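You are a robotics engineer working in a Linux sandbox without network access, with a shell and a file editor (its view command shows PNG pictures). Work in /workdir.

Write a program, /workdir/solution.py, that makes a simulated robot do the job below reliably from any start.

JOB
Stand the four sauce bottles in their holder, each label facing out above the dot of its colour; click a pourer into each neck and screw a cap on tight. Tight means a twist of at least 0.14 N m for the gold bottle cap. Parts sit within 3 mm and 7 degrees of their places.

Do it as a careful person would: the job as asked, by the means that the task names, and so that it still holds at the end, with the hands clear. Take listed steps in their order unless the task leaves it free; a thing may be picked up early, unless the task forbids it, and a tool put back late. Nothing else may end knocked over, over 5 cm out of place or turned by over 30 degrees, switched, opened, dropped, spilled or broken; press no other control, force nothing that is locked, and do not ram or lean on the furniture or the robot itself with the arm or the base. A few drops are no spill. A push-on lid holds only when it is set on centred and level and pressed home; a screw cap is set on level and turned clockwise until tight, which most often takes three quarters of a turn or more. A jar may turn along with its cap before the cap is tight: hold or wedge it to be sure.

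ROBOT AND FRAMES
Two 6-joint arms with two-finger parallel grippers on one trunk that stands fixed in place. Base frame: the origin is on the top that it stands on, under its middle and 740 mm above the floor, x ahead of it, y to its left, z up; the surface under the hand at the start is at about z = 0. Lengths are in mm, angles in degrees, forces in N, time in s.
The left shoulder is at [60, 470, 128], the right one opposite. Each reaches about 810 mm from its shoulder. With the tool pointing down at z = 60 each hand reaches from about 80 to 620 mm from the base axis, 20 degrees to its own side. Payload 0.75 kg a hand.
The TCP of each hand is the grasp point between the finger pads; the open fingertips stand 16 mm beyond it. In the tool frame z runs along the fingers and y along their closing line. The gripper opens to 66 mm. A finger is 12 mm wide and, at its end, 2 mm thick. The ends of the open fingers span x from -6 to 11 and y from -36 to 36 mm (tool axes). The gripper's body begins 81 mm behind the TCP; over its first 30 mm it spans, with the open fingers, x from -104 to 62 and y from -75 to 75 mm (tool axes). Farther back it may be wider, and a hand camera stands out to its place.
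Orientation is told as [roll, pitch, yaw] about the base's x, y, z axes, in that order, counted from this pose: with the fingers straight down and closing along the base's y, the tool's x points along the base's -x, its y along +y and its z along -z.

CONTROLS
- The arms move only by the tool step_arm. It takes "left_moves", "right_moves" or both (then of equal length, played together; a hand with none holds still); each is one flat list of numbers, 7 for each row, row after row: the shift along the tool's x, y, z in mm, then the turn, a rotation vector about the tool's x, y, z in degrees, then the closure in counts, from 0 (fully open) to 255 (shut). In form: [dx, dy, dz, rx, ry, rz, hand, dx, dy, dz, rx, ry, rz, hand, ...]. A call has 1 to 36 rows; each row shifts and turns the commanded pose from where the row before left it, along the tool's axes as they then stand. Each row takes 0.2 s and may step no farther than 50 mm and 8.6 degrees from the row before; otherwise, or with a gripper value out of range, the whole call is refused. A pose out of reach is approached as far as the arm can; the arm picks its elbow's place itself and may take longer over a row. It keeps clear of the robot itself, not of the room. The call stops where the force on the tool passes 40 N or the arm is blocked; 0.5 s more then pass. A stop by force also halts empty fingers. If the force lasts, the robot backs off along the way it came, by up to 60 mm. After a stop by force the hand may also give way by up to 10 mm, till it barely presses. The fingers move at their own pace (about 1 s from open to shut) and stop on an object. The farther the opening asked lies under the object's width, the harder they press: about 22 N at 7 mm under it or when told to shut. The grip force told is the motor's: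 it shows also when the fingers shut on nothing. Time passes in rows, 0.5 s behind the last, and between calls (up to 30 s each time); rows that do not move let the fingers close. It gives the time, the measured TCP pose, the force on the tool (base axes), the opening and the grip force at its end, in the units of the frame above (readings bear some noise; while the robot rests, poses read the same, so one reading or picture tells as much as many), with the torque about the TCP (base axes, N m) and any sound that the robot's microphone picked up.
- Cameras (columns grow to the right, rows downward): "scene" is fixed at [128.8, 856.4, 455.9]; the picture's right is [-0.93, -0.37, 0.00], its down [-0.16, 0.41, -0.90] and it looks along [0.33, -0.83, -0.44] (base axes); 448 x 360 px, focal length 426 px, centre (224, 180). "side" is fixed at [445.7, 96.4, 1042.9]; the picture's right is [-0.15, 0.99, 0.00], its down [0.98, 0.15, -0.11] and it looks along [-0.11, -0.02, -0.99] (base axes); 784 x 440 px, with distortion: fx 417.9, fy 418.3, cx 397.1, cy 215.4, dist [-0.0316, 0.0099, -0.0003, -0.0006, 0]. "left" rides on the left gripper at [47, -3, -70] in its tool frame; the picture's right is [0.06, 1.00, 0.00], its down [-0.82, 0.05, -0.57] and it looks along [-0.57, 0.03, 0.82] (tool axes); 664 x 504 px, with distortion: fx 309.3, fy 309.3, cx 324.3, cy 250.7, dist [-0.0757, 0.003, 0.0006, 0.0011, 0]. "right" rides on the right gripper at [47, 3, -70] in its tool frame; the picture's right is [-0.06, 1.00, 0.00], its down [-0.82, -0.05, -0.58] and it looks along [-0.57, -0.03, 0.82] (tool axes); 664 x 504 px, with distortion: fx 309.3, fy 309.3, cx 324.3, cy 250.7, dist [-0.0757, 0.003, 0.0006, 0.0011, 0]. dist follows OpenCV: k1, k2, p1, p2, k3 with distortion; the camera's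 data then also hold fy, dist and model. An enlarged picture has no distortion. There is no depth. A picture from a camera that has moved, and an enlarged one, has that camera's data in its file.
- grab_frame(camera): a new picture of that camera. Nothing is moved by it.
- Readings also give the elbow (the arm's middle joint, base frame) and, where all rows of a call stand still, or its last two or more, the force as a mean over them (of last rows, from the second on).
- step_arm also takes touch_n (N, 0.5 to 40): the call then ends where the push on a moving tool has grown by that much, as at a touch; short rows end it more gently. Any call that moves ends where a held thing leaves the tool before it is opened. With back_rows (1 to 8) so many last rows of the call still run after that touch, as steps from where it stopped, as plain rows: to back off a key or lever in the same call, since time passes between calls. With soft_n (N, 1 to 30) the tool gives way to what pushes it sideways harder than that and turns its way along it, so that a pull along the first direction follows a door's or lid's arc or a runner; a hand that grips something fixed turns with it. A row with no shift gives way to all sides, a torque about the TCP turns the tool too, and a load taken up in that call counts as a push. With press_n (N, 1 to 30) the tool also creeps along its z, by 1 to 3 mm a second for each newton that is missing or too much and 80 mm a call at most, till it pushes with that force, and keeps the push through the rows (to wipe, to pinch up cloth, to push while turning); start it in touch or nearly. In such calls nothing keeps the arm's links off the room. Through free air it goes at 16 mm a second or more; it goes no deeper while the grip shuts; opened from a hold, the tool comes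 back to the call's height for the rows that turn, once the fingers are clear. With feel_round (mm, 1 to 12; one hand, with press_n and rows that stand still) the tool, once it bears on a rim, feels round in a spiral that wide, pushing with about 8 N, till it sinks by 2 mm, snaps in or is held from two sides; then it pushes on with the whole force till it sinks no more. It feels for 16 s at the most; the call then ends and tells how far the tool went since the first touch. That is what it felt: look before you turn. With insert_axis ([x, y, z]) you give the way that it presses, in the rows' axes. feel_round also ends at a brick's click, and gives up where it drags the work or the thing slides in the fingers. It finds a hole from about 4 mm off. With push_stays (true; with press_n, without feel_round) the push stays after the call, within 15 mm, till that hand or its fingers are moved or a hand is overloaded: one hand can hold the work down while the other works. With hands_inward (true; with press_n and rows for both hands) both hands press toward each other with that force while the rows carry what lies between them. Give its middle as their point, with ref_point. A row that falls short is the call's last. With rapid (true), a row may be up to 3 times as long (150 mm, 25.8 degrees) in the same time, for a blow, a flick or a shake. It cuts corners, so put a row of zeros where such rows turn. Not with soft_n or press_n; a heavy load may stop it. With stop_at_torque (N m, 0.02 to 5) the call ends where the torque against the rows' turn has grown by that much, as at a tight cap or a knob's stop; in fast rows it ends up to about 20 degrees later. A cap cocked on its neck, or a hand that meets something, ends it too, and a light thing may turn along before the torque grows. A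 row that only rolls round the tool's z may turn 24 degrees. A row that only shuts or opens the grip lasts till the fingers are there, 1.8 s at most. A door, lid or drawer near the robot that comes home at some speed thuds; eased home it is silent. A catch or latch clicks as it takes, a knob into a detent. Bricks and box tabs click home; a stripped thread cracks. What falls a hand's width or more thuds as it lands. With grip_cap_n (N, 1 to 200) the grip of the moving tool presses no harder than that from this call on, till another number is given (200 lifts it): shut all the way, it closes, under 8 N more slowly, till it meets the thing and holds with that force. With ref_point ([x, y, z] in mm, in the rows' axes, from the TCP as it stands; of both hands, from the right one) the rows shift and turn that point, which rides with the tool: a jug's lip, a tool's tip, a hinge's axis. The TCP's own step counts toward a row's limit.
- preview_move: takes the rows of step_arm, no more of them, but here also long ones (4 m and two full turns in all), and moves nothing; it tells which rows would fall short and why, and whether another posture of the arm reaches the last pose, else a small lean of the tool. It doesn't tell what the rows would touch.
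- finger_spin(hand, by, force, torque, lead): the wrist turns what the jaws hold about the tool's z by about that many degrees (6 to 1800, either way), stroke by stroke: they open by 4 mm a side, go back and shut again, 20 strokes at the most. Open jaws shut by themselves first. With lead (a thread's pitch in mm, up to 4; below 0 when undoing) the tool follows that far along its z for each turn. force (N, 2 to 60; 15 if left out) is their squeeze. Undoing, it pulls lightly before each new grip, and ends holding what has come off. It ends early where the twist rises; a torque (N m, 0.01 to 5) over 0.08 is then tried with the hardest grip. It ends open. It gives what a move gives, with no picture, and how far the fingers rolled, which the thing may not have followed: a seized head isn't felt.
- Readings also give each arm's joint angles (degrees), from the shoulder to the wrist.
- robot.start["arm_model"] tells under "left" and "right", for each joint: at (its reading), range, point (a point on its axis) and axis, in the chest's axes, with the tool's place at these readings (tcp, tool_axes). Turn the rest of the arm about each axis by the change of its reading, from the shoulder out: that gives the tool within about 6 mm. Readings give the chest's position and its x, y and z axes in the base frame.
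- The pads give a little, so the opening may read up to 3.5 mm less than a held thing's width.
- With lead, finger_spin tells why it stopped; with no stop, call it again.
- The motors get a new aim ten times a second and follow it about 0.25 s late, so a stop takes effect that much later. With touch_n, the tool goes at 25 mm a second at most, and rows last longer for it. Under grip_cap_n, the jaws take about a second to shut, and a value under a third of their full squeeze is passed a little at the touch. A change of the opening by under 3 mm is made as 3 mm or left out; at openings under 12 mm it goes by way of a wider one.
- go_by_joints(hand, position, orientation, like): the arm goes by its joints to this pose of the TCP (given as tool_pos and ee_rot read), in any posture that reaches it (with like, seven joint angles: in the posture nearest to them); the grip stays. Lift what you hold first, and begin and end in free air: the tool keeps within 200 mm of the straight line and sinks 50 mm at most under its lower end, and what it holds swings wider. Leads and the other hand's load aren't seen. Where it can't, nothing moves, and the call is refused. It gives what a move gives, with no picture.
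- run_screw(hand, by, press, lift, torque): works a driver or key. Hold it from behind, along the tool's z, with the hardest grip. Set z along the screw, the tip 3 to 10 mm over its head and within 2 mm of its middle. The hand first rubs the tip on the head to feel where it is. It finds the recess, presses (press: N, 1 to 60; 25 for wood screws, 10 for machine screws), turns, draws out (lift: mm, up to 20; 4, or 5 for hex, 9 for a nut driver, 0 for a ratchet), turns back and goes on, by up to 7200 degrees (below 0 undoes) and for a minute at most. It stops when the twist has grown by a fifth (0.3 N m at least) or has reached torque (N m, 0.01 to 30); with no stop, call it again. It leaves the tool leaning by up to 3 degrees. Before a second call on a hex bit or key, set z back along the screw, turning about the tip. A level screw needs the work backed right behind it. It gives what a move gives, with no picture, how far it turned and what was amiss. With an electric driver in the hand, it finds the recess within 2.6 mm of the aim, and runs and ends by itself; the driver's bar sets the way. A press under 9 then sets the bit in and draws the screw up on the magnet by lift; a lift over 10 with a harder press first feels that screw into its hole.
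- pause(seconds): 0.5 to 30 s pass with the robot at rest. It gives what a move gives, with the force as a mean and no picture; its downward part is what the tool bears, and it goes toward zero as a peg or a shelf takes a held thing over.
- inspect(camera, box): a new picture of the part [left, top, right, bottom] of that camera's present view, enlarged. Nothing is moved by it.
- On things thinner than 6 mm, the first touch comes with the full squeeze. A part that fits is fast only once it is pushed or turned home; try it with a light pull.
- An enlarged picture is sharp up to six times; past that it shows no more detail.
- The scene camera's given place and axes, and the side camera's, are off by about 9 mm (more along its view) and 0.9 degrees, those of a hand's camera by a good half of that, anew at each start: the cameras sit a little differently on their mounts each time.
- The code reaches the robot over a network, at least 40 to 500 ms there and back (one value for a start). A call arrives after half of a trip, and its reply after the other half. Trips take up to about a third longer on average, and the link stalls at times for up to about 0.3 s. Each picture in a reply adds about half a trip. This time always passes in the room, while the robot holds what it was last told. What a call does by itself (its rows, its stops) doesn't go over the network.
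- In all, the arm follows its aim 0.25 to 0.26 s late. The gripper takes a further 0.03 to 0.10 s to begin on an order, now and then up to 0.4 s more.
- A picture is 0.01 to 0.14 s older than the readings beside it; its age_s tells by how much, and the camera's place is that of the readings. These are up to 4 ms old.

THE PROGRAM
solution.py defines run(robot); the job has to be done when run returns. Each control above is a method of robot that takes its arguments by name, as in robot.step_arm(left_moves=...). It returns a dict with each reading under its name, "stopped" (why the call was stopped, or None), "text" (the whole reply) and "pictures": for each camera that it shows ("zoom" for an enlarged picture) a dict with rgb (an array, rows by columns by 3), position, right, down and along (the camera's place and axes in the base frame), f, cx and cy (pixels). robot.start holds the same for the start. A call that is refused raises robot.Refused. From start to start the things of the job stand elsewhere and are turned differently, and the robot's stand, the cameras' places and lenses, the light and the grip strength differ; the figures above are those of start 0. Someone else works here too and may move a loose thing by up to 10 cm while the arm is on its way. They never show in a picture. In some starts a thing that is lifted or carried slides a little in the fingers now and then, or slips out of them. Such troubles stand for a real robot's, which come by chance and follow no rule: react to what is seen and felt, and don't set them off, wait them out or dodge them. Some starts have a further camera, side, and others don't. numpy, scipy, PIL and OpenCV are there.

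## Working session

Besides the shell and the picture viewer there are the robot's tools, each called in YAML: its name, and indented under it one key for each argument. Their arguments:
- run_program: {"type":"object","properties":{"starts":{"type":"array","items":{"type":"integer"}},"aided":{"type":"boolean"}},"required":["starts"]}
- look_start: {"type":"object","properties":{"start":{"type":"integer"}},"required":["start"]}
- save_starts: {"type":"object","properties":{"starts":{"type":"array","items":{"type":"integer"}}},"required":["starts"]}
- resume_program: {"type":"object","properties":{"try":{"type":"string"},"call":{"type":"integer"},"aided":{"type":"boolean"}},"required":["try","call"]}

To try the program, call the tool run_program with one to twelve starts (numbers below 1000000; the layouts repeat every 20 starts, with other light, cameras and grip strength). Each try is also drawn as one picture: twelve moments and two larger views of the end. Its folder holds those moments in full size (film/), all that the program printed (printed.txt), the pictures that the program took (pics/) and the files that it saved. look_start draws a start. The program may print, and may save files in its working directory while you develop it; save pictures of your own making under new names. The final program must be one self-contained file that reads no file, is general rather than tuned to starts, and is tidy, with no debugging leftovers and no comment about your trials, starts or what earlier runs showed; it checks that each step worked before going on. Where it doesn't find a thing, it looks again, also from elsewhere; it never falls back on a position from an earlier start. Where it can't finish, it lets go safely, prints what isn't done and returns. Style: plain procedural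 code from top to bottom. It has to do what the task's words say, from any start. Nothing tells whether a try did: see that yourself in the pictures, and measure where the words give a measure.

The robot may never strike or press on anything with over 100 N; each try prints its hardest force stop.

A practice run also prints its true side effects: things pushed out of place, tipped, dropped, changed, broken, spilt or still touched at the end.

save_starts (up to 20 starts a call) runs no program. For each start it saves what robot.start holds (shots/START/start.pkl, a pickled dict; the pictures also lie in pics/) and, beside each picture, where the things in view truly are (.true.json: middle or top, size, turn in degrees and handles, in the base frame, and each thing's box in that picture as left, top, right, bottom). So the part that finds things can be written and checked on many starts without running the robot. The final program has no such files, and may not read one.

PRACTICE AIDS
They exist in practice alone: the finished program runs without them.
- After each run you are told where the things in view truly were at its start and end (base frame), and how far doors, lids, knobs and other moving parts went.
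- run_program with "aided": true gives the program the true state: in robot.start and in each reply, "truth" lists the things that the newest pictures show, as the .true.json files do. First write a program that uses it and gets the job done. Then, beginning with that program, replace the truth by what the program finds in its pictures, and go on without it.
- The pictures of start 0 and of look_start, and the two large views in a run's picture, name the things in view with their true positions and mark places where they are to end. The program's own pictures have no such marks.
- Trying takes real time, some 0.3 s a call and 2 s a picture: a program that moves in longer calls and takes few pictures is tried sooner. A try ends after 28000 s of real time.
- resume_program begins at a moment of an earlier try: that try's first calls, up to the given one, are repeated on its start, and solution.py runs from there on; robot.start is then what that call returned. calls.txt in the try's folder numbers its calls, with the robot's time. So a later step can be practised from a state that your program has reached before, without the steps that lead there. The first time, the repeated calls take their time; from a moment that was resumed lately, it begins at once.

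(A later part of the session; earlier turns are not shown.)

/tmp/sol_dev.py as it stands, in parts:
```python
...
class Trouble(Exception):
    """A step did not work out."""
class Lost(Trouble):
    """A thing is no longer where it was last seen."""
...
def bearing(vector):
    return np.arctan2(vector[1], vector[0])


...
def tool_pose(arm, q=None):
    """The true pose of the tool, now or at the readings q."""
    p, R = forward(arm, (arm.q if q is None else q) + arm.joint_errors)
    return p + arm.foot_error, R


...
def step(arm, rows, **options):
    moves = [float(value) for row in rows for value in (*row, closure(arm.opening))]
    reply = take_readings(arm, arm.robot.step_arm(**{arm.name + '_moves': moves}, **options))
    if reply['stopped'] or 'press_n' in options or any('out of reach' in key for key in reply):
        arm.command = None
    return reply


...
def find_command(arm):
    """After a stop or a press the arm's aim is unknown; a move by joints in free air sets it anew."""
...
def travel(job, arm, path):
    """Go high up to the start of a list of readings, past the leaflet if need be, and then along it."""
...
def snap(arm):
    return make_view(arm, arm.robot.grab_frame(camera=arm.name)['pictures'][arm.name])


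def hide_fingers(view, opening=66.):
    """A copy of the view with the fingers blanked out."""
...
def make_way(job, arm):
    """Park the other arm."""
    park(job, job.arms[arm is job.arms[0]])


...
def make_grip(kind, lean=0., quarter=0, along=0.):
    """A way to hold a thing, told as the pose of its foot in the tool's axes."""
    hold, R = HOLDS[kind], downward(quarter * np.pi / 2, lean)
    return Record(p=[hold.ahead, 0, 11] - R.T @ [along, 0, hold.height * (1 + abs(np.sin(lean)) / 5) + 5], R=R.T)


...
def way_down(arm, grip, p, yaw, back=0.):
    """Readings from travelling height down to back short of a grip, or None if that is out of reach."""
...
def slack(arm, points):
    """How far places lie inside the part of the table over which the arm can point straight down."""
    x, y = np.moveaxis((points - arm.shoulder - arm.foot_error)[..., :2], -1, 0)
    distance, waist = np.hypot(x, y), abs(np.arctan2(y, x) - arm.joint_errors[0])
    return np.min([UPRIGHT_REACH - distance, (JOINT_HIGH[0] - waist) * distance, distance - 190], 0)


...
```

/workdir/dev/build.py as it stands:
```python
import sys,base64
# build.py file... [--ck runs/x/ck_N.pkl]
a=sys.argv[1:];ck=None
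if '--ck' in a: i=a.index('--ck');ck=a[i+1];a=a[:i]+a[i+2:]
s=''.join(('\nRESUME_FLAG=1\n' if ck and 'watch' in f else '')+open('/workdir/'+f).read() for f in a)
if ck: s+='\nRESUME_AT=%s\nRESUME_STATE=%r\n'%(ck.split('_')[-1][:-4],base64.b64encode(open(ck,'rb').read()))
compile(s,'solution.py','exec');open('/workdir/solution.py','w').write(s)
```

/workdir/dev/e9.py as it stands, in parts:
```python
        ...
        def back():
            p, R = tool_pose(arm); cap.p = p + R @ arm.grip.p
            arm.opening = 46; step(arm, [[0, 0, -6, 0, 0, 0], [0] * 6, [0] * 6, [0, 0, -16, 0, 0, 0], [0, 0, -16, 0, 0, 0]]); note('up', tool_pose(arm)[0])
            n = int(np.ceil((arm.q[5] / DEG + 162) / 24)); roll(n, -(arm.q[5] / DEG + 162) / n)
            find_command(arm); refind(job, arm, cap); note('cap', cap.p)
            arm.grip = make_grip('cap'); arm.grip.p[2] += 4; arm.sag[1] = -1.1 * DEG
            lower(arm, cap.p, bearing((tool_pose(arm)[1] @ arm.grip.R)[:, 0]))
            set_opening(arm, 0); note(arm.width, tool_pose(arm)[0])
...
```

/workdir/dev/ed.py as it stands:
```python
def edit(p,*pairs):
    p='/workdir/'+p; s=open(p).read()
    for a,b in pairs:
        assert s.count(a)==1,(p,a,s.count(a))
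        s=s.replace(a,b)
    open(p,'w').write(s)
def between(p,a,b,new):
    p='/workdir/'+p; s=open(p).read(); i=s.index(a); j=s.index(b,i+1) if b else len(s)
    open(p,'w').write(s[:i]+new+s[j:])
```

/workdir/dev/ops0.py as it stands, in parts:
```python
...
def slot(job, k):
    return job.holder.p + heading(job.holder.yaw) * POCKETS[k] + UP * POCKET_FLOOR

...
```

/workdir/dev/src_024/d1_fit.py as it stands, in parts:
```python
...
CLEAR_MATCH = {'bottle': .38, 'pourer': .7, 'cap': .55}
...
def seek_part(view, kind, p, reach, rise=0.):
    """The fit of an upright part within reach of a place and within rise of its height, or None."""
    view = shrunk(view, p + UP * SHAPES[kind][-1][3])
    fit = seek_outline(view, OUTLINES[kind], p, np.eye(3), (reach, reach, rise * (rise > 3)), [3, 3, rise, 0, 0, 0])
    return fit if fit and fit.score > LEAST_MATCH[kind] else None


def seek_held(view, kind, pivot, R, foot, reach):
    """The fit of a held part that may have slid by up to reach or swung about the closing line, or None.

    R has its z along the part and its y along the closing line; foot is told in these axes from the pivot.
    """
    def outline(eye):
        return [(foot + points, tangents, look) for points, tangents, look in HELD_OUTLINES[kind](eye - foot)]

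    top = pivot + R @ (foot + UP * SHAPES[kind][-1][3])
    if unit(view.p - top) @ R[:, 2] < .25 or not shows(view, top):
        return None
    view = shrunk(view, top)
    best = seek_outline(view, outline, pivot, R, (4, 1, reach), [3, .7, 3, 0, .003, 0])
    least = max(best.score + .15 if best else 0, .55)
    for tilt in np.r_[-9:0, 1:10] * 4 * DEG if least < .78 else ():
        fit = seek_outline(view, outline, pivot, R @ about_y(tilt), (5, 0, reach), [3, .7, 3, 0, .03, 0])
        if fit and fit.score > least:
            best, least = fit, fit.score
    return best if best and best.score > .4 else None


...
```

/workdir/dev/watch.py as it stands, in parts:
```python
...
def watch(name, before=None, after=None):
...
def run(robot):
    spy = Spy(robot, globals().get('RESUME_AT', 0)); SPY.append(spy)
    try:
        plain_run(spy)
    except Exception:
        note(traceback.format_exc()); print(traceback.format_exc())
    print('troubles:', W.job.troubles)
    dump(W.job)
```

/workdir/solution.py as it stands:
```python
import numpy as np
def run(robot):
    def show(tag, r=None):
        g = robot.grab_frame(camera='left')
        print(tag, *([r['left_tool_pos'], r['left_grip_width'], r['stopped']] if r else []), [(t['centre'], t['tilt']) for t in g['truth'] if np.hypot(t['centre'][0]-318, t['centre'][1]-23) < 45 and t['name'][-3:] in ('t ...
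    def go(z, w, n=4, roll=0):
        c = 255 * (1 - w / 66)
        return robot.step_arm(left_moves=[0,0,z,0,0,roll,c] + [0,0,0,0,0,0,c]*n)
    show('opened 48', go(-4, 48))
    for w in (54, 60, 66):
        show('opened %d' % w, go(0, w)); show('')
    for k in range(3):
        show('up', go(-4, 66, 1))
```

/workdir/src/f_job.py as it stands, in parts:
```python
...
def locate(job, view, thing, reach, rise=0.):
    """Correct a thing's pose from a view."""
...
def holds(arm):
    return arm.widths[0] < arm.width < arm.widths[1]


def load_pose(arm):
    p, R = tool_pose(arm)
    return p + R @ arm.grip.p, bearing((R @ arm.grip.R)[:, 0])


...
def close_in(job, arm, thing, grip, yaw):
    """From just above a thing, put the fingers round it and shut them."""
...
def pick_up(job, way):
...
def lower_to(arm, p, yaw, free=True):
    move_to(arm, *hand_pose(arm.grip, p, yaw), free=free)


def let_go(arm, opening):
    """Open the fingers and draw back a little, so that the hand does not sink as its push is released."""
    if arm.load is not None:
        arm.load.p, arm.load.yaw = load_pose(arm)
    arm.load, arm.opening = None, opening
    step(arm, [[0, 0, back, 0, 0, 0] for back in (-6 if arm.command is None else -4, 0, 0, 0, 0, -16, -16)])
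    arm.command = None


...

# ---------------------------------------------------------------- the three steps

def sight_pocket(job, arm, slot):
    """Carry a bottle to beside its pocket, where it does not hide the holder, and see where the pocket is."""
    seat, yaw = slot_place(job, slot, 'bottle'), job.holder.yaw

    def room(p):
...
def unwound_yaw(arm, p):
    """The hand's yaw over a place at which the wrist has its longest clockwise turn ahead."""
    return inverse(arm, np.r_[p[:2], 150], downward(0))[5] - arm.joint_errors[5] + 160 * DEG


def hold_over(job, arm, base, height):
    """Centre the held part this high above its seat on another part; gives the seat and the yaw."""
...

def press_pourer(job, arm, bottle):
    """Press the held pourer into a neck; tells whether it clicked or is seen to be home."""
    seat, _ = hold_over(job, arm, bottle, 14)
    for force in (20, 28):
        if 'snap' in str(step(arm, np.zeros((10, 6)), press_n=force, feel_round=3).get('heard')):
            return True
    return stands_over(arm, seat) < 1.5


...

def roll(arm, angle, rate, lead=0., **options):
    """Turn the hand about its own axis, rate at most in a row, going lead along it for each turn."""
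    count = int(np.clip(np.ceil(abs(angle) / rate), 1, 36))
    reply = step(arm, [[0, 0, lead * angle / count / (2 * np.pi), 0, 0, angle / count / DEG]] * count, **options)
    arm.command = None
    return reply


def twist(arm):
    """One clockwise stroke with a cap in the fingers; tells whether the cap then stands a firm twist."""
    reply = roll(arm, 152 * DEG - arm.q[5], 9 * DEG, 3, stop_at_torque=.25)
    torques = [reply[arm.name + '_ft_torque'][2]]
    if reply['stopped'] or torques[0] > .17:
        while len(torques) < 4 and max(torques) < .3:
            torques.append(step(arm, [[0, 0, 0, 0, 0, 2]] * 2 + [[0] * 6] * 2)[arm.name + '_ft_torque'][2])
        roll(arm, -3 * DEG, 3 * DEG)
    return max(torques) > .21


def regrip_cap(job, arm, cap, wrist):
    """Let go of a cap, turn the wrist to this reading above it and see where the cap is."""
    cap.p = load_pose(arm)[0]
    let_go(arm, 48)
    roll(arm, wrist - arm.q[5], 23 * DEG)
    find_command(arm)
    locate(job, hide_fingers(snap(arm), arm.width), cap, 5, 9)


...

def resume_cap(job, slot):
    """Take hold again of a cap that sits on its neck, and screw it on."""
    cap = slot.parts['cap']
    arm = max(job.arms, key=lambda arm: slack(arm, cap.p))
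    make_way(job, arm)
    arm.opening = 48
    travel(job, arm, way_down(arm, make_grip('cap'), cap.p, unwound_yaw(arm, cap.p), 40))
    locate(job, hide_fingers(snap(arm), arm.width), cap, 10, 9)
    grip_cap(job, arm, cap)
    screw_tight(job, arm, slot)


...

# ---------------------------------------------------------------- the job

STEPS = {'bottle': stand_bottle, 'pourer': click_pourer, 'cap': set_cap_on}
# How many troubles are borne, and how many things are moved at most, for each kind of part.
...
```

```bash
cd /workdir && cat > /tmp/st4.py <<'EOF'
import glob,re,pickle,numpy as np
np.set_printoptions(precision=1,suppress=True,linewidth=200)
S=[];N=[]
for d in sorted(glob.glob('/workdir/runs/02[1245]_start*/')):
    run=d.split('/')[3]
    for l in open(d+'say.txt'):
        m=re.search(r'in hand \[(.*?)\]',l)
        if m: g=float(m[1].split()[2])
        if "'feel_round': 3" in l:
            z=float(re.search(r'foot \[(.*?)\]',l)[1].split()[2])+g
            if 'heard: snap' in l: S.append(z)
            elif run!='025_start155': print(run,l.split()[0],l.split()[3],'tcp %.1f'%z, l[l.index('touch'):][:75].strip())
print(np.percentile(S,[0,1,5,50,95,99,100]))
EOF
python3 /tmp/st4.py
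```

```text
022_start61 229 20, tcp 143.2 touch: [-0.4, 1.6, -1.1]
022_start61 230 28, tcp 139.8 touch: [0.4, 0.4, -3.2]
024_start102 279 20, tcp 139.9 touch: [-1.9, 2.2, -1.5]
024_start51 299 20, tcp 140.5 touch: [-1.1, 0.6, -4.4]
024_start51 343 20, tcp 139.8 touch: [1.6, 0.6, -5.7] | stopped in row 10 (right hand): it sank and bears
024_start75 337 20, tcp 140.9 touch: [-0.5, -1.8, -2.1]
024_start75 338 28, tcp 140.9 touch: [0.1, 1.1, -0.2]
025_start157 281 20, tcp 138.6 touch: [2.4, -2.1, -4.9]
025_start157 282 28, tcp 133.5 touch: [-1.2, -0.1, -4.9] | stopped in row 10 (left hand): it sank and bear
[131.5 131.7 132.1 134.1 136.1 136.9 138.1]
```

```bash
cd /workdir && cat > /tmp/e3.py <<'EOF'
exec(open('/workdir/dev/ed.py').read())
edit('src/d1_fit.py',('"""The fit of a held part that may have slid by up to reach or swung about the closing line, or None.','"""The fit of a held part that may have slid by up to reach or, if a bottle, swung about the closing line; or None.'),
("if least < .78 else ():","if kind == 'bottle' and least < .78 else ():"))
edit('src/f_job.py',('''def let_go(arm, opening):
    """Open the fingers and draw back a little, so that the hand does not sink as its push is released."""
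''','''def let_go(arm, opening, pushing=True):
    """Open the fingers and withdraw; a pushing hand draws back a little at once, so that it does not sink."""
'''),
('''    step(arm, [[0, 0, back, 0, 0, 0] for back in (-6 if arm.command is None else -4, 0, 0, 0, 0, -16, -16)])
''','''    begin = [-6 if arm.command is None else -4] if pushing else [0, 0, 0]
    step(arm, [[0, 0, back, 0, 0, 0] for back in (*begin, 0, 0, 0, 0, -16, -16)])
'''))
between('src/f_job.py','def press_pourer','def roll(','''def take_hold(job, arm, part):
    """Shut the fingers on a pourer or cap that sits on its bottle."""
    close_in(job, arm, part, make_grip(part.kind), bearing(tool_pose(arm)[1][:, 0]))


def press_till_click(arm):
    return any('snap' in str(step(arm, np.zeros((10, 6)), press_n=force, feel_round=3).get('heard')) for force in (20, 28))


def set_pourer_in(job, way, slot):
    arm = way.arm
    pick_up(job, way)
    for _ in range(2):
        seat, _ = hold_over(job, arm, slot.parts['bottle'], 14)
        slot.clicked = press_till_click(arm)
        if slot.clicked or holds(arm) and tool_pose(arm)[0][2] < SEATS['pourer'] + way.grip.p[2] + 2:
            way.thing.p = np.r_[seat[:2], SEATS['pourer']]
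            slot.parts['pourer'], arm.load = way.thing, None
            return click_home(job, arm, slot)
    raise Trouble('a pourer does not go into its neck')


def click_home(job, arm, slot):
    """Let go of a pourer in its neck and see that it is home; one that has not clicked is taken anew and pressed again."""
    pourer = slot.parts['pourer']
    for _ in range(3):
        let_go(arm, 40)
        find_command(arm)
        locate(job, hide_fingers(snap(arm), arm.width), pourer, 8, 8)
        if slot.clicked and pourer.p[2] < SEATS['pourer'] + 4:
            return
        take_hold(job, arm, pourer)
        slot.clicked = press_till_click(arm) or slot.clicked
    raise Trouble('a pourer does not click home')


''')
between('src/f_job.py','def regrip_cap','# ---------------------------------------------------------------- the job','''def leave_cap(job, arm, slot, doubt):
    """Let go of a cap, unwind the wrist above it and see where the cap is; its height is known to within doubt.

    The fingers open wide before they rise, as a cap can cling to one of them and take its bottle along.
    """
    cap = slot.parts['cap']
    cap.p = np.r_[load_pose(arm)[0][:2], cap_home(slot) + PITCH * max(THREAD_TURNS - slot.turns, 0)]
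    let_go(arm, 64, pushing=False)
    roll(arm, -160 * DEG - arm.q[5], 23 * DEG)
    find_command(arm)
    locate(job, hide_fingers(snap(arm), arm.width), cap, 6, doubt)


def cap_home(slot):
    return slot.parts['pourer'].p[2] + SEATS['cap'] - SEATS['pourer']


def set_cap_on(job, way, slot):
    arm = way.arm
    pick_up(job, way)
    seat, yaw = hold_over(job, arm, slot.parts['pourer'], 20)
    lower_to(arm, seat + 7 * UP, yaw, free=False)
    way.thing.p, slot.turns = seat + 7 * UP, 0.
    slot.parts['cap'], arm.load = way.thing, None
    screw_tight(job, arm, slot)


def screw_tight(job, arm, slot):
    """Turn a cap stroke by stroke till it is tight; one that binds early and high is cocked, and is turned back."""
    cap = slot.parts['cap']
    for _ in range(9):
        start = arm.q[5]
        tight = twist(arm)
        slot.turns += (arm.q[5] - start) / (2 * np.pi)
        early = tight and slot.turns < THREAD_TURNS - 1
        leave_cap(job, arm, slot, 9 if early else 1.5)
        if tight and not (early and cap.p[2] > cap_home(slot) + 3):
            return
        if tight:
            roll(arm, 150 * DEG - arm.q[5], 23 * DEG)
            find_command(arm)
            take_hold(job, arm, cap)
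            roll(arm, -160 * DEG - arm.q[5], 12 * DEG, PITCH)
            slot.turns = max(slot.turns - .85, 0)
            leave_cap(job, arm, slot, 9)
        take_hold(job, arm, cap)
    raise Trouble('a cap does not come tight')


def resume(job, kind, slot):
    """Go on with a pourer or cap that was left on its bottle, if it is still there."""
    part = slot.parts[kind]
    arm = max(job.arms, key=lambda arm: slack(arm, part.p))
    make_way(job, arm)
    arm.opening = 64.
    travel(job, arm, way_down(arm, make_grip(kind), part.p, unwound_yaw(arm, part.p), 40))
    fit = seek_part(hide_fingers(snap(arm), arm.width), kind, part.p, 10, 5)
    if not fit or fit.score < CLEAR_MATCH[kind]:
        job.handled = slot.parts.pop(kind)
        part.p = part.p * [1, 1, 0]
        raise Lost(f'a {kind} has come off its bottle')
    part.p = fit.p
    take_hold(job, arm, part)
    (screw_tight if kind == 'cap' else click_home)(job, arm, slot)


''')
edit('src/f_job.py',("'pourer': click_pourer","'pourer': set_pourer_in"),("            resume_cap(job, slot)\n","            resume(job, kind, slot)\n"),
("9 * DEG, 3, stop_at_torque","9 * DEG, PITCH, stop_at_torque"),
('''# ---------------------------------------------------------------- the three steps
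''','''# ---------------------------------------------------------------- the three steps

# How far a cap goes down in a turn, and about how many turns it takes.
PITCH, THREAD_TURNS = 3., 2.9

'''))
EOF
python3 /tmp/e3.py; cat > /tmp/st5.py <<'EOF'
import glob,re,numpy as np
np.set_printoptions(precision=2,suppress=True,linewidth=200)
T=[]
for d in sorted(glob.glob('/workdir/runs/02[1245]_start*/')):
    t=0;done=False
    for l in open(d+'say.txt'):
        if ' PICK ' in l: t=0;done=False
        if 'stop_at_torque' in l and not done:
            r=float(re.search(r'roll (\S+)',l)[1]); t+=(r+160)/360
            if float(re.search(r'tq (\S+)',l)[1])>.17 or 'stopped' in l: T.append(t); done=True
print(np.percentile(T,[0,1,5,50,95,99,100]),len(T))
EOF
python3 /tmp/st5.py; grep -n "resume_cap\|grip_cap\|regrip_cap\|click_pourer\|press_pourer" src/*.py dev/watch.py dev/t_drop.py
```

```text
[0.26 2.52 3.01 3.02 3.08 3.76 3.9 ] 183
```

```bash
cd /workdir && sed -i 's/PITCH, THREAD_TURNS = 3., 2.9/PITCH, THREAD_TURNS = 3., 3./' src/f_job.py && cat > /tmp/e4.py <<'EOF'
exec(open('/workdir/dev/ed.py').read())
edit('dev/watch.py',("SPY.append(spy)\n    try:","SPY.append(spy)\n    if 'RESUME_AT' in globals(): spy.start = dict(robot.start, pictures={n: spy.grab_frame(camera=n)['pictures'][n] for n in ('left', 'right')})\n    try:"))
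EOF
python3 /tmp/e4.py; ls runs/025_start157/ck_* | tr '\n' ' '; grep -E "^2(6[0-9]|7[0-9]|8[0-6]) " runs/025_start157/say.txt | cut -c1-170
```

```text
runs/025_start157/ck_115.pkl runs/025_start157/ck_141.pkl runs/025_start157/ck_157.pkl runs/025_start157/ck_180.pkl runs/025_start157/ck_196.pkl runs/025_start157/ck_222.pkl runs/025_start157/ck_226.pkl runs/025_start157/ck_285.pkl runs/025_start157/ck_304.pkl runs/025_start157/ck_320.pkl runs/025_start157/ck_341.pkl runs/025_start157/ck_359.pkl runs/025_start157/ck_375.pkl runs/025_start157/ck_422.pkl runs/025_start157/ck_44.pkl runs/025_start157/ck_464.pkl runs/025_start157/ck_479.pkl runs/025_start157/ck_504.pkl runs/025_start157/ck_532.pkl runs/025_start157/ck_560.pkl runs/025_start157/ck_588.pkl runs/025_start157/ck_590.pkl runs/025_start157/ck_61.pkl runs/025_start157/ck_99.pkl runs/025_start157/ck_end.pkl 260 EXAMINE pourer [291. 431.   0.] -> [pourer [291.53 430.49  -0.  ] 0 yaw 0] 0.91 err [ 3.4  0.6 -0. ] tilt 0
260 stock h(348,-7) l(567,116) w(980,0) w(0,918) w(0,-833) b(374,-34) b(272,73) b(323,19) b(424,-88) p(273,312) p(254,186) p(443,185) c(524,-267) c(483,-136) c(471,-210) 
260 PICK pourer left [291.53 430.49  -0.  ] lean 0 cost 2
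262   locate pourer [292.36 431.56  -0.  ] 1.00 err [ 4.2  1.7 -0. ] tilt 0
264   locate pourer [291.72 431.3    2.1 ] 1.00 err [3.6 1.4 2.1] tilt 0
268   trim [-1.07 -0.12 -0.14] 3
269   closed 11.90 30.00
272   in hand [ 3.77 -0.02 29.93] lean 1.8 0.86 w 11.90 at [317.63  44.96 169.92] err [-1.5 -0.9 -0.1] tilt 2
272   locate bottle [321.49  19.75   9.29] 0.97 err [-0.7 -0.1 -0.7] tilt 0 dyaw -1
275   in hand [ 3.45  0.04 30.39] lean 0.1 0.68 w 11.90 at [321.27  20.14 115.44] err [-0.9  1.3 -0.6] tilt 0
280   trim [-0.72 -1.16  0.85] 5
281   step {'press_n': 20, 'feel_round': 3} roll -161 foot [327.52  14.81 108.25] tq 0.00 w 11.90 the left tool went since the first touch: [2.4, -2.1, -4.9]
282   step {'press_n': 28, 'feel_round': 3} roll -160 foot [326.04  14.18 103.1 ] tq -0.01 w 11.90 the left tool went since the first touch: [-1.2, -0.1, -4.9] | stopped 
283   in hand [ 3.3  -0.03 27.9 ] lean 3.6 0.71 w 11.90 at [325.97  14.46 105.58] err [-0.2 -0.4 -1.4] tilt 1
283   let go at [325.97  14.46 105.58] None
286   locate pourer [320.81  19.87 107.15] 0.95 err [-1.3 -0.   1.2] tilt 0
286 == done [1 1 2 1] clock 586.10
286 PICK pourer left [272.3  311.09   0.  ] lean 0 cost 2
```

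```bash
cd /workdir && cp runs/025_start157/ck_285.pkl /tmp/ck_282.pkl && cat > dev/t_click.py <<'EOF'

def bring_holder_in_reach(job):
    slot = [s for s in job.slots if 'pourer' in s.parts][0]; arm = job.arms[0]
    slot.clicked = False; arm.opening = 0; arm.command = None; slot.parts['pourer'].p[2] = 105
    click_home(job, arm, slot)
EOF
python3 dev/build.py src/*.py dev/spy.py dev/watch.py dev/t_click.py --ck /tmp/ck_282.pkl
```

```text
(no output)
```

resume_program:
  try: "025_start157"
  call: 282
  aided: true

```text
start 157: the program ran to its end; ended at 948 s after 160 calls; force stops 0; side effects: none; picture: runs/030_start157/film.png
truly, at the start (base frame, mm): oak bottle holder middle [389.0, 32.0, 16.0], turned 146.0 degrees; chocolate sauce bottle middle [576.0, -173.0, 52.0], turned -112.0 degrees; raspberry sauce bottle middle [438.0, 367.0, 52.0], turned -59.0 degrees; lemon sauce bottle middle [384.0, -149.0, 52.0], turned -20.0 degrees; blueberry sauce bottle middle [524.0, 421.0, 52.0], turned 109.0 degrees; white pourer middle [212.0, 368.0, 12.0], turned -2.0 degrees; white pourer middle [249.0, 187.0, 12.0], turned 69.0 degrees; white pourer middle [437.0, 188.0, 12.0], turned 11.0 degrees; white pourer middle [266.0, 314.0, 12.0], turned -148.0 degrees; gold bottle cap middle [481.0, -132.0, 16.0], turned -155.0 degrees; gold bottle cap middle [523.0, -263.0, 16.0], turned -70.0 degrees; gold bottle cap middle [469.0, -206.0, 16.0], turned -98.0 degrees; gold bottle cap middle [161.0, -70.0, 16.0], turned -161.0 degrees; bottling leaflet middle [658.0, 118.0, 133.0], turned -91.0 degrees
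truly, at the end (base frame, mm): oak bottle holder middle [344.0, -4.0, 16.0], turned 133.0 degrees; chocolate sauce bottle middle [421.0, -84.0, 62.0], turned 133.0 degrees; raspberry sauce bottle middle [370.0, -30.0, 62.0], turned 133.0 degrees; lemon sauce bottle middle [318.0, 23.0, 62.0], turned 133.0 degrees; blueberry sauce bottle middle [268.0, 77.0, 62.0], turned 133.0 degrees; white pourer middle [318.0, 23.0, 117.0], turned 146.0 degrees; white pourer middle [421.0, -84.0, 117.0], turned -14.0 degrees; white pourer middle [370.0, -30.0, 117.0], turned -73.0 degrees; white pourer middle [268.0, 77.0, 117.0], turned 12.0 degrees; gold bottle cap middle [481.0, -132.0, 16.0], turned -155.0 degrees; gold bottle cap middle [523.0, -263.0, 16.0], turned -70.0 degrees; gold bottle cap middle [421.0, -84.0, 116.0], turned 63.0 degrees; gold bottle cap middle [161.0, -70.0, 16.0], turned -161.0 degrees
Not done: the cap at the brown dot, the cap at the red dot, the cap at the yellow dot, the cap at the blue dot, putting the holder back - troubles: a pourer is not where it was; <lambda>() got an unexpected keyword argument 'pushing'; <lambda>() got an unexpected keyword argument 'pushing'; <lambda>() got an unexpected keyword argument 'pushing'; <lambda>() got an unexpected keyword argument 'pushing'
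troubles: ['a pourer is not where it was', "<lambda>() got an unexpected keyword argument 'pushing'", "<lambda>() got an unexpected keyword argument 'pushing'", "<lambda>() got an unexpected keyword argument 'pushing'", "<lambda>() got an unexpected keyword argument 'pushing'"]
```

```bash
cd /workdir && d=$(ls -d runs/0*_start157 | tail -1); head -12 $d/say.txt | cut -c1-200; grep -A32 -m1 "PICK cap" $d/say.txt | cut -c1-150; grep -E "TROUBLE|ERROR|  cap |BACK" $d/say.txt | cut -c1-150
```

```text
284 == done [1 1 2 1] clock 0
284   let go at [325.97  14.67 105.58] None
287   locate pourer [320.21  20.2  106.37] 0.96 err [-0.9  0.3  0.4] tilt 0
289   trim [ 0.61 -0.33  0.38] 1
290   closed 11.90 29.60
291   step {'press_n': 20, 'feel_round': 3} roll -160 foot [323.09  16.55 105.22] tq -0.05 w 11.90 the left tool went since the first touch: [1.8, -2.3, -1.0] | heard: snap | stopped in row 10 (left h
291   let go at [323.09  16.55 105.22] [5.30 -7.40 6.30]
294   locate pourer [320.95  20.27 104.58] 0.96 err [-1.2  0.4 -0.4] tilt 0
294 == done [1 1 2 1] clock 599.60
294 PICK pourer left [272.3  311.09   0.  ] lean 0 cost 2
297   locate pourer [272.7  311.77   0.  ] 1.00 err [3.6 0.9 0. ] tilt 0
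299   locate pourer [272.15 311.96   1.7 ] 1.00 err [3.  1.1 1.7] tilt 0
393 PICK cap right [ 470.72 -209.56    0.  ] lean 0 cost 3
396   locate cap [ 471.6  -209.19    0.  ] 0.95 err [-0.5 -0.1  0. ] tilt 0
398   locate cap [ 470.93 -209.38    2.07] 0.90 err [-1.2 -0.3  2.1] tilt 0
400   trim [ 0.29 -0.31  0.15] 1
401   closed 31.60 30.60
404   in hand [-0.97 -0.14 30.13] lean 0.2 0.82 w 31.60 at [402.58 -97.39 150.01] err [-1.6  0.7  0. ] tilt 0
404   locate pourer [423.8  -86.04 104.59] 0.73 err [-1.3  0.1 -0.4] tilt 0
407   in hand [-1.22 -0.16 30.35] lean 0.1 0.82 w 31.60 at [423.85 -87.13 120.99] err [-1.3 -0.  -0. ] tilt 0
408   trim [-0.5   0.3  -1.18] 1
410   step {'stop_at_torque': 0.25} roll 152 foot [423.89 -85.73 106.08] tq 0.06 w 31.30 
410 ERROR Traceback (most recent call last):
  File "solution.py", line 2177, in g
    try: return f(*a, **k)
                ~^^^^^^^^^
  File "solution.py", line 1982, in advance
    STEPS[kind](job, way, slot)
    ~~~~~~~~~~~^^^^^^^^^^^^^^^^
  File "solution.py", line 1899, in set_cap_on
    screw_tight(job, arm, slot)
    ~~~~~~~~~~~^^^^^^^^^^^^^^^^
  File "solution.py", line 1910, in screw_tight
    leave_cap(job, arm, slot, 9 if early else 1.5)
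    ~~~~~~~~~^^^^^^^^^^^^^^^^^^^^^^^^^^^^^^^^^^^^^
  File "solution.py", line 1882, in leave_cap
    let_go(arm, 64, pushing=False)
    ~~~~~~^^^^^^^^^^^^^^^^^^^^^^^^
  File "solution.py", line 2124, in g
    if before: before(*a, **k)
               ~~~~~~^^^^^^^^^
TypeError: <lambda>() got an unexpected keyword argument 'pushing'

410 TROUBLE <lambda>() got an unexpected keyword argument 'pushing' 0.82 [42 0.75]
410 == done [2 2 2 2] clock 862.60
410 ERROR Traceback (most recent call last):
410 TROUBLE <lambda>() got an unexpected keyword argument 'pushing' 0.82 [42 0.75]
419 ERROR Traceback (most recent call last):
419 TROUBLE <lambda>() got an unexpected keyword argument 'pushing' 0.90 [44 0.71]
429 ERROR Traceback (most recent call last):
429 TROUBLE <lambda>() got an unexpected keyword argument 'pushing' 0.89 [50 0.81]
439 ERROR Traceback (most recent call last):
439 TROUBLE <lambda>() got an unexpected keyword argument 'pushing' 0.90 [40 0.65]
```

```bash
cd /workdir && ls && wc -l src/*.py && cat mk.sh && cat dev/watch.py
```

```text
dev
mk.sh
pics
runs
shots
solution.py
src
start0
view
  143 src/a_base.py
  296 src/b_pic.py
  370 src/c_move.py
  159 src/d1_fit.py
  254 src/d2_see.py
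  230 src/e_plan.py
  602 src/f_job.py
 2054 total
#!/bin/bash
# mk.sh [plain|--ck file]
cd /workdir
if [ "$1" = plain ]; then python3 dev/build.py src/*.py; else python3 dev/build.py src/*.py dev/spy.py dev/watch.py "$@"; fi

# ---- logging only: compares the program's own estimates with the truth
KINDS = {'holder': 'holder', 'sauce bottle': 'bottle', 'pourer': 'pourer', 'cap': 'cap', 'leaflet': 'leaflet'}
W = Record(job=None, shift=np.zeros(3))
def truth_near(kind, p):
    kind = kind.replace('fallen ', '')
    c = [t for t in SPY[0].truth or [] if any(t['name'].endswith(k) and v == kind for k, v in KINDS.items())]
    if not c: return None
    def foot(t): return np.r_[t['centre'][:2], t['foot_top_z'][0]] + W.shift
    t = min(c, key=lambda t: np.linalg.norm(foot(t) - p))
    return Record(p=foot(t), yaw=t['yaw'] * DEG, tilt=t['tilt'], name=t['name'])
def versus(kind, p, yaw=None):
    t = truth_near(kind, p)
    if t is None: return ''
    return 'err %s tilt %s' % ((p - t.p).round(1), t.tilt) + ('' if yaw is None or kind in ('cap', 'pourer') else ' dyaw %.0f' % (wrap(yaw - t.yaw) / DEG))
def watch(name, before=None, after=None):
    f = globals()[name]
    def g(*a, **k):
        if before: before(*a, **k)
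        r = f(*a, **k)
        if after: after(r, *a, **k)
        return r
    globals()[name] = g
    for key, value in STEPS.items():
        if value is f: STEPS[key] = g
def after_survey(r, job):
    h = [t for c in SPY[0].calls for t in c[3].get('truth') or [] if t['name'].endswith('holder')]
    if h: W.shift = job.shift = job.holder.p - np.r_[h[0]['centre'][:2], 0]
    note('survey', job.holder.p, job.holder.yaw / DEG, 'shift', W.shift)
watch('survey', after=after_survey)
watch('take_stock', after=lambda r, job, views: note('stock', ' '.join('%s(%.0f,%.0f)' % (t.kind[0] if t.kind[0] != 'f' else 'F' + t.kind[7], *t.p[:2]) for t in job.things if t.kind not in ('post', 'shoulder'))))
watch('tell_rest', after=lambda r, *a: setattr(W, 'score', round(float(r[0]), 2)))
watch('fit_silhouettes', after=lambda r, *a: setattr(W, 'score', round(float(r[0].max()), 2)))
watch('examine', after=lambda r, job, kind, p: note('EXAMINE', kind, p, '->', r and (r.kind, r.p, getattr(r, 'tilt', 0), 'yaw %.0f' % (r.yaw / DEG)), W.score, versus(kind, (r.p if r else p), 0)))
watch('raise_part', before=lambda job, way, grip, spot, yaw: note('RAISE', way.thing.kind, way.thing.tilt, 'swing' if grip is not way.grip else 'relay', 'lean after %.0f' % (np.arccos(-grip.R[2, 2]) / DEG), spot, yaw / DEG))
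watch('read_dots', after=lambda r, job, views: note('dots', job.holder.yaw / DEG, [s.colour for s in job.slots]))
watch('read_label', after=lambda r, job, b: note('label', b.p, b.faces, b.tint, versus('bottle', b.p, b.yaw)))
watch('pick_up', before=lambda job, w: note('PICK', w.thing.kind, w.arm.name, w.thing.p, 'lean %.0f cost %.0f' % (np.arcsin(np.hypot(*w.grip.R[2, :2])) / DEG, w.cost)))
def after_back(r, job):
    T = {id(t): t for t in SPY[0].truth or []}.values()
    note('BACK', job.holder.p - job.home.p, [(t['tilt'], t['yaw']) for t in T if t['name'].endswith('bottle')], [t['yaw'] for t in T if t['name'].endswith('holder')])
watch('put_holder_back', after=after_back)
watch('seek_part', after=lambda r, view, kind, p, reach, rise=0: kind == 'cap' and reach == 5 and not rise and note('  cap', r and (r.p - p, r.score)))
watch('set_down', before=lambda job, arm, spot, yaw: note('SET DOWN', spot))
watch('seek_outline', after=lambda r, *a: setattr(W, 'score', r and round(float(r.score), 2)))
watch('fit_outline', after=lambda r, *a: setattr(W, 'count', r and (int(r.count), round(float(r.share), 2))))
watch('locate', after=lambda r, job, view, t, reach, rise=0: note('  locate', t.kind, t.p, W.count if t.kind == 'holder' else W.score, versus(t.kind, t.p, t.yaw)))
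watch('seek_held', after=lambda r, *a: setattr(W, 'score', r and round(float(r.score), 2)))
watch('measure_load', after=lambda r, arm, view: note('  in hand', arm.grip.p, 'lean %.1f' % (load_tilt(arm) / DEG), W.score, 'w', arm.width, 'at', load_pose(arm)[0], versus(arm.load.kind, *load_pose(arm))))
watch('trim', before=lambda *a: setattr(W, 'n', SPY[0].n), after=lambda r, *a: note('  trim', r, SPY[0].n - W.n))
watch('close_in', after=lambda r, job, arm, *a: note('  closed', arm.width, SPY[0].calls[-1][3][arm.name + '_grasp_force']))
watch('let_go', before=lambda arm, o: note('  let go at', load_pose(arm)[0] if hasattr(arm, 'grip') else '', SPY[0].calls[-1][3].get(arm.name + '_force')))
def after_step(r, arm, rows, **k):
    if r['stopped'] or r.get('heard') or k or (len(rows) == 4 and rows[0][5] == 2):
        note('  step', k, 'roll %.0f' % (arm.q[5] / DEG), 'foot', load_pose(arm)[0] if hasattr(arm, 'grip') else '', 'tq %.2f' % r[arm.name + '_ft_torque'][2], 'w', arm.width, brief(r)[:330])
watch('step', after=after_step)
def after_persist(ok, job, action, *a):
    if not ok: note('TROUBLE', job.troubles[-1], getattr(W, 'score', None), getattr(W, 'count', None))
    clock = [c[3]['clock'] for c in SPY[0].calls if 'clock' in c[3]]
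    note('== done', [len(s.done) for s in job.slots], 'clock', clock[-1] if clock else 0)
    checkpoint(job, '')
def before_persist(job, *a):
    if W.job is None and 'RESUME_AT' in globals():
        vars(job).update(vars(pickle.loads(base64.b64decode(RESUME_STATE)))); W.shift = getattr(job, 'shift', W.shift)
        for arm in job.arms: arm.robot = SPY[0]; take_readings(arm, SPY[0].start)
        globals()['get_bearings'] = lambda job: None
    W.job = SPY[0].job = job
watch('persist', before=before_persist, after=after_persist)
def guard(name):
    f = globals()[name]
    def g(*a, **k):
        try: return f(*a, **k)
        except Trouble: raise
        except Exception:
            note('ERROR', traceback.format_exc()); raise
    globals()[name] = g
for name in ('advance', 'get_bearings', 'bring_holder_in_reach', 'put_holder_back', 'park_both', 'look_over', 'free_hands'): guard(name)
if 'RESUME_FLAG' in globals(): get_bearings = lambda job: None
def state_of(job):
    c = Record(**{k: v for k, v in vars(job).items() if k != 'refused'}); robots = [a.robot for a in job.arms]
    for a in job.arms: a.robot = None
    s = pickle.dumps(c)
    for a, r in zip(job.arms, robots): a.robot = r
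    return s
def checkpoint(job, tag):
    last = [c for c in SPY[0].calls if 'left_tool_pos' in c[3]]
    if last: open('ck_%d.pkl' % last[-1][0], 'wb').write(state_of(job))
PATIENCE = 4
plain_run = run
def run(robot):
    spy = Spy(robot, globals().get('RESUME_AT', 0)); SPY.append(spy)
    if 'RESUME_AT' in globals(): spy.start = dict(robot.start, pictures={n: spy.grab_frame(camera=n)['pictures'][n] for n in ('left', 'right')})
    try:
        plain_run(spy)
    except Exception:
        note(traceback.format_exc()); print(traceback.format_exc())
    print('troubles:', W.job.troubles)
    dump(W.job)
```

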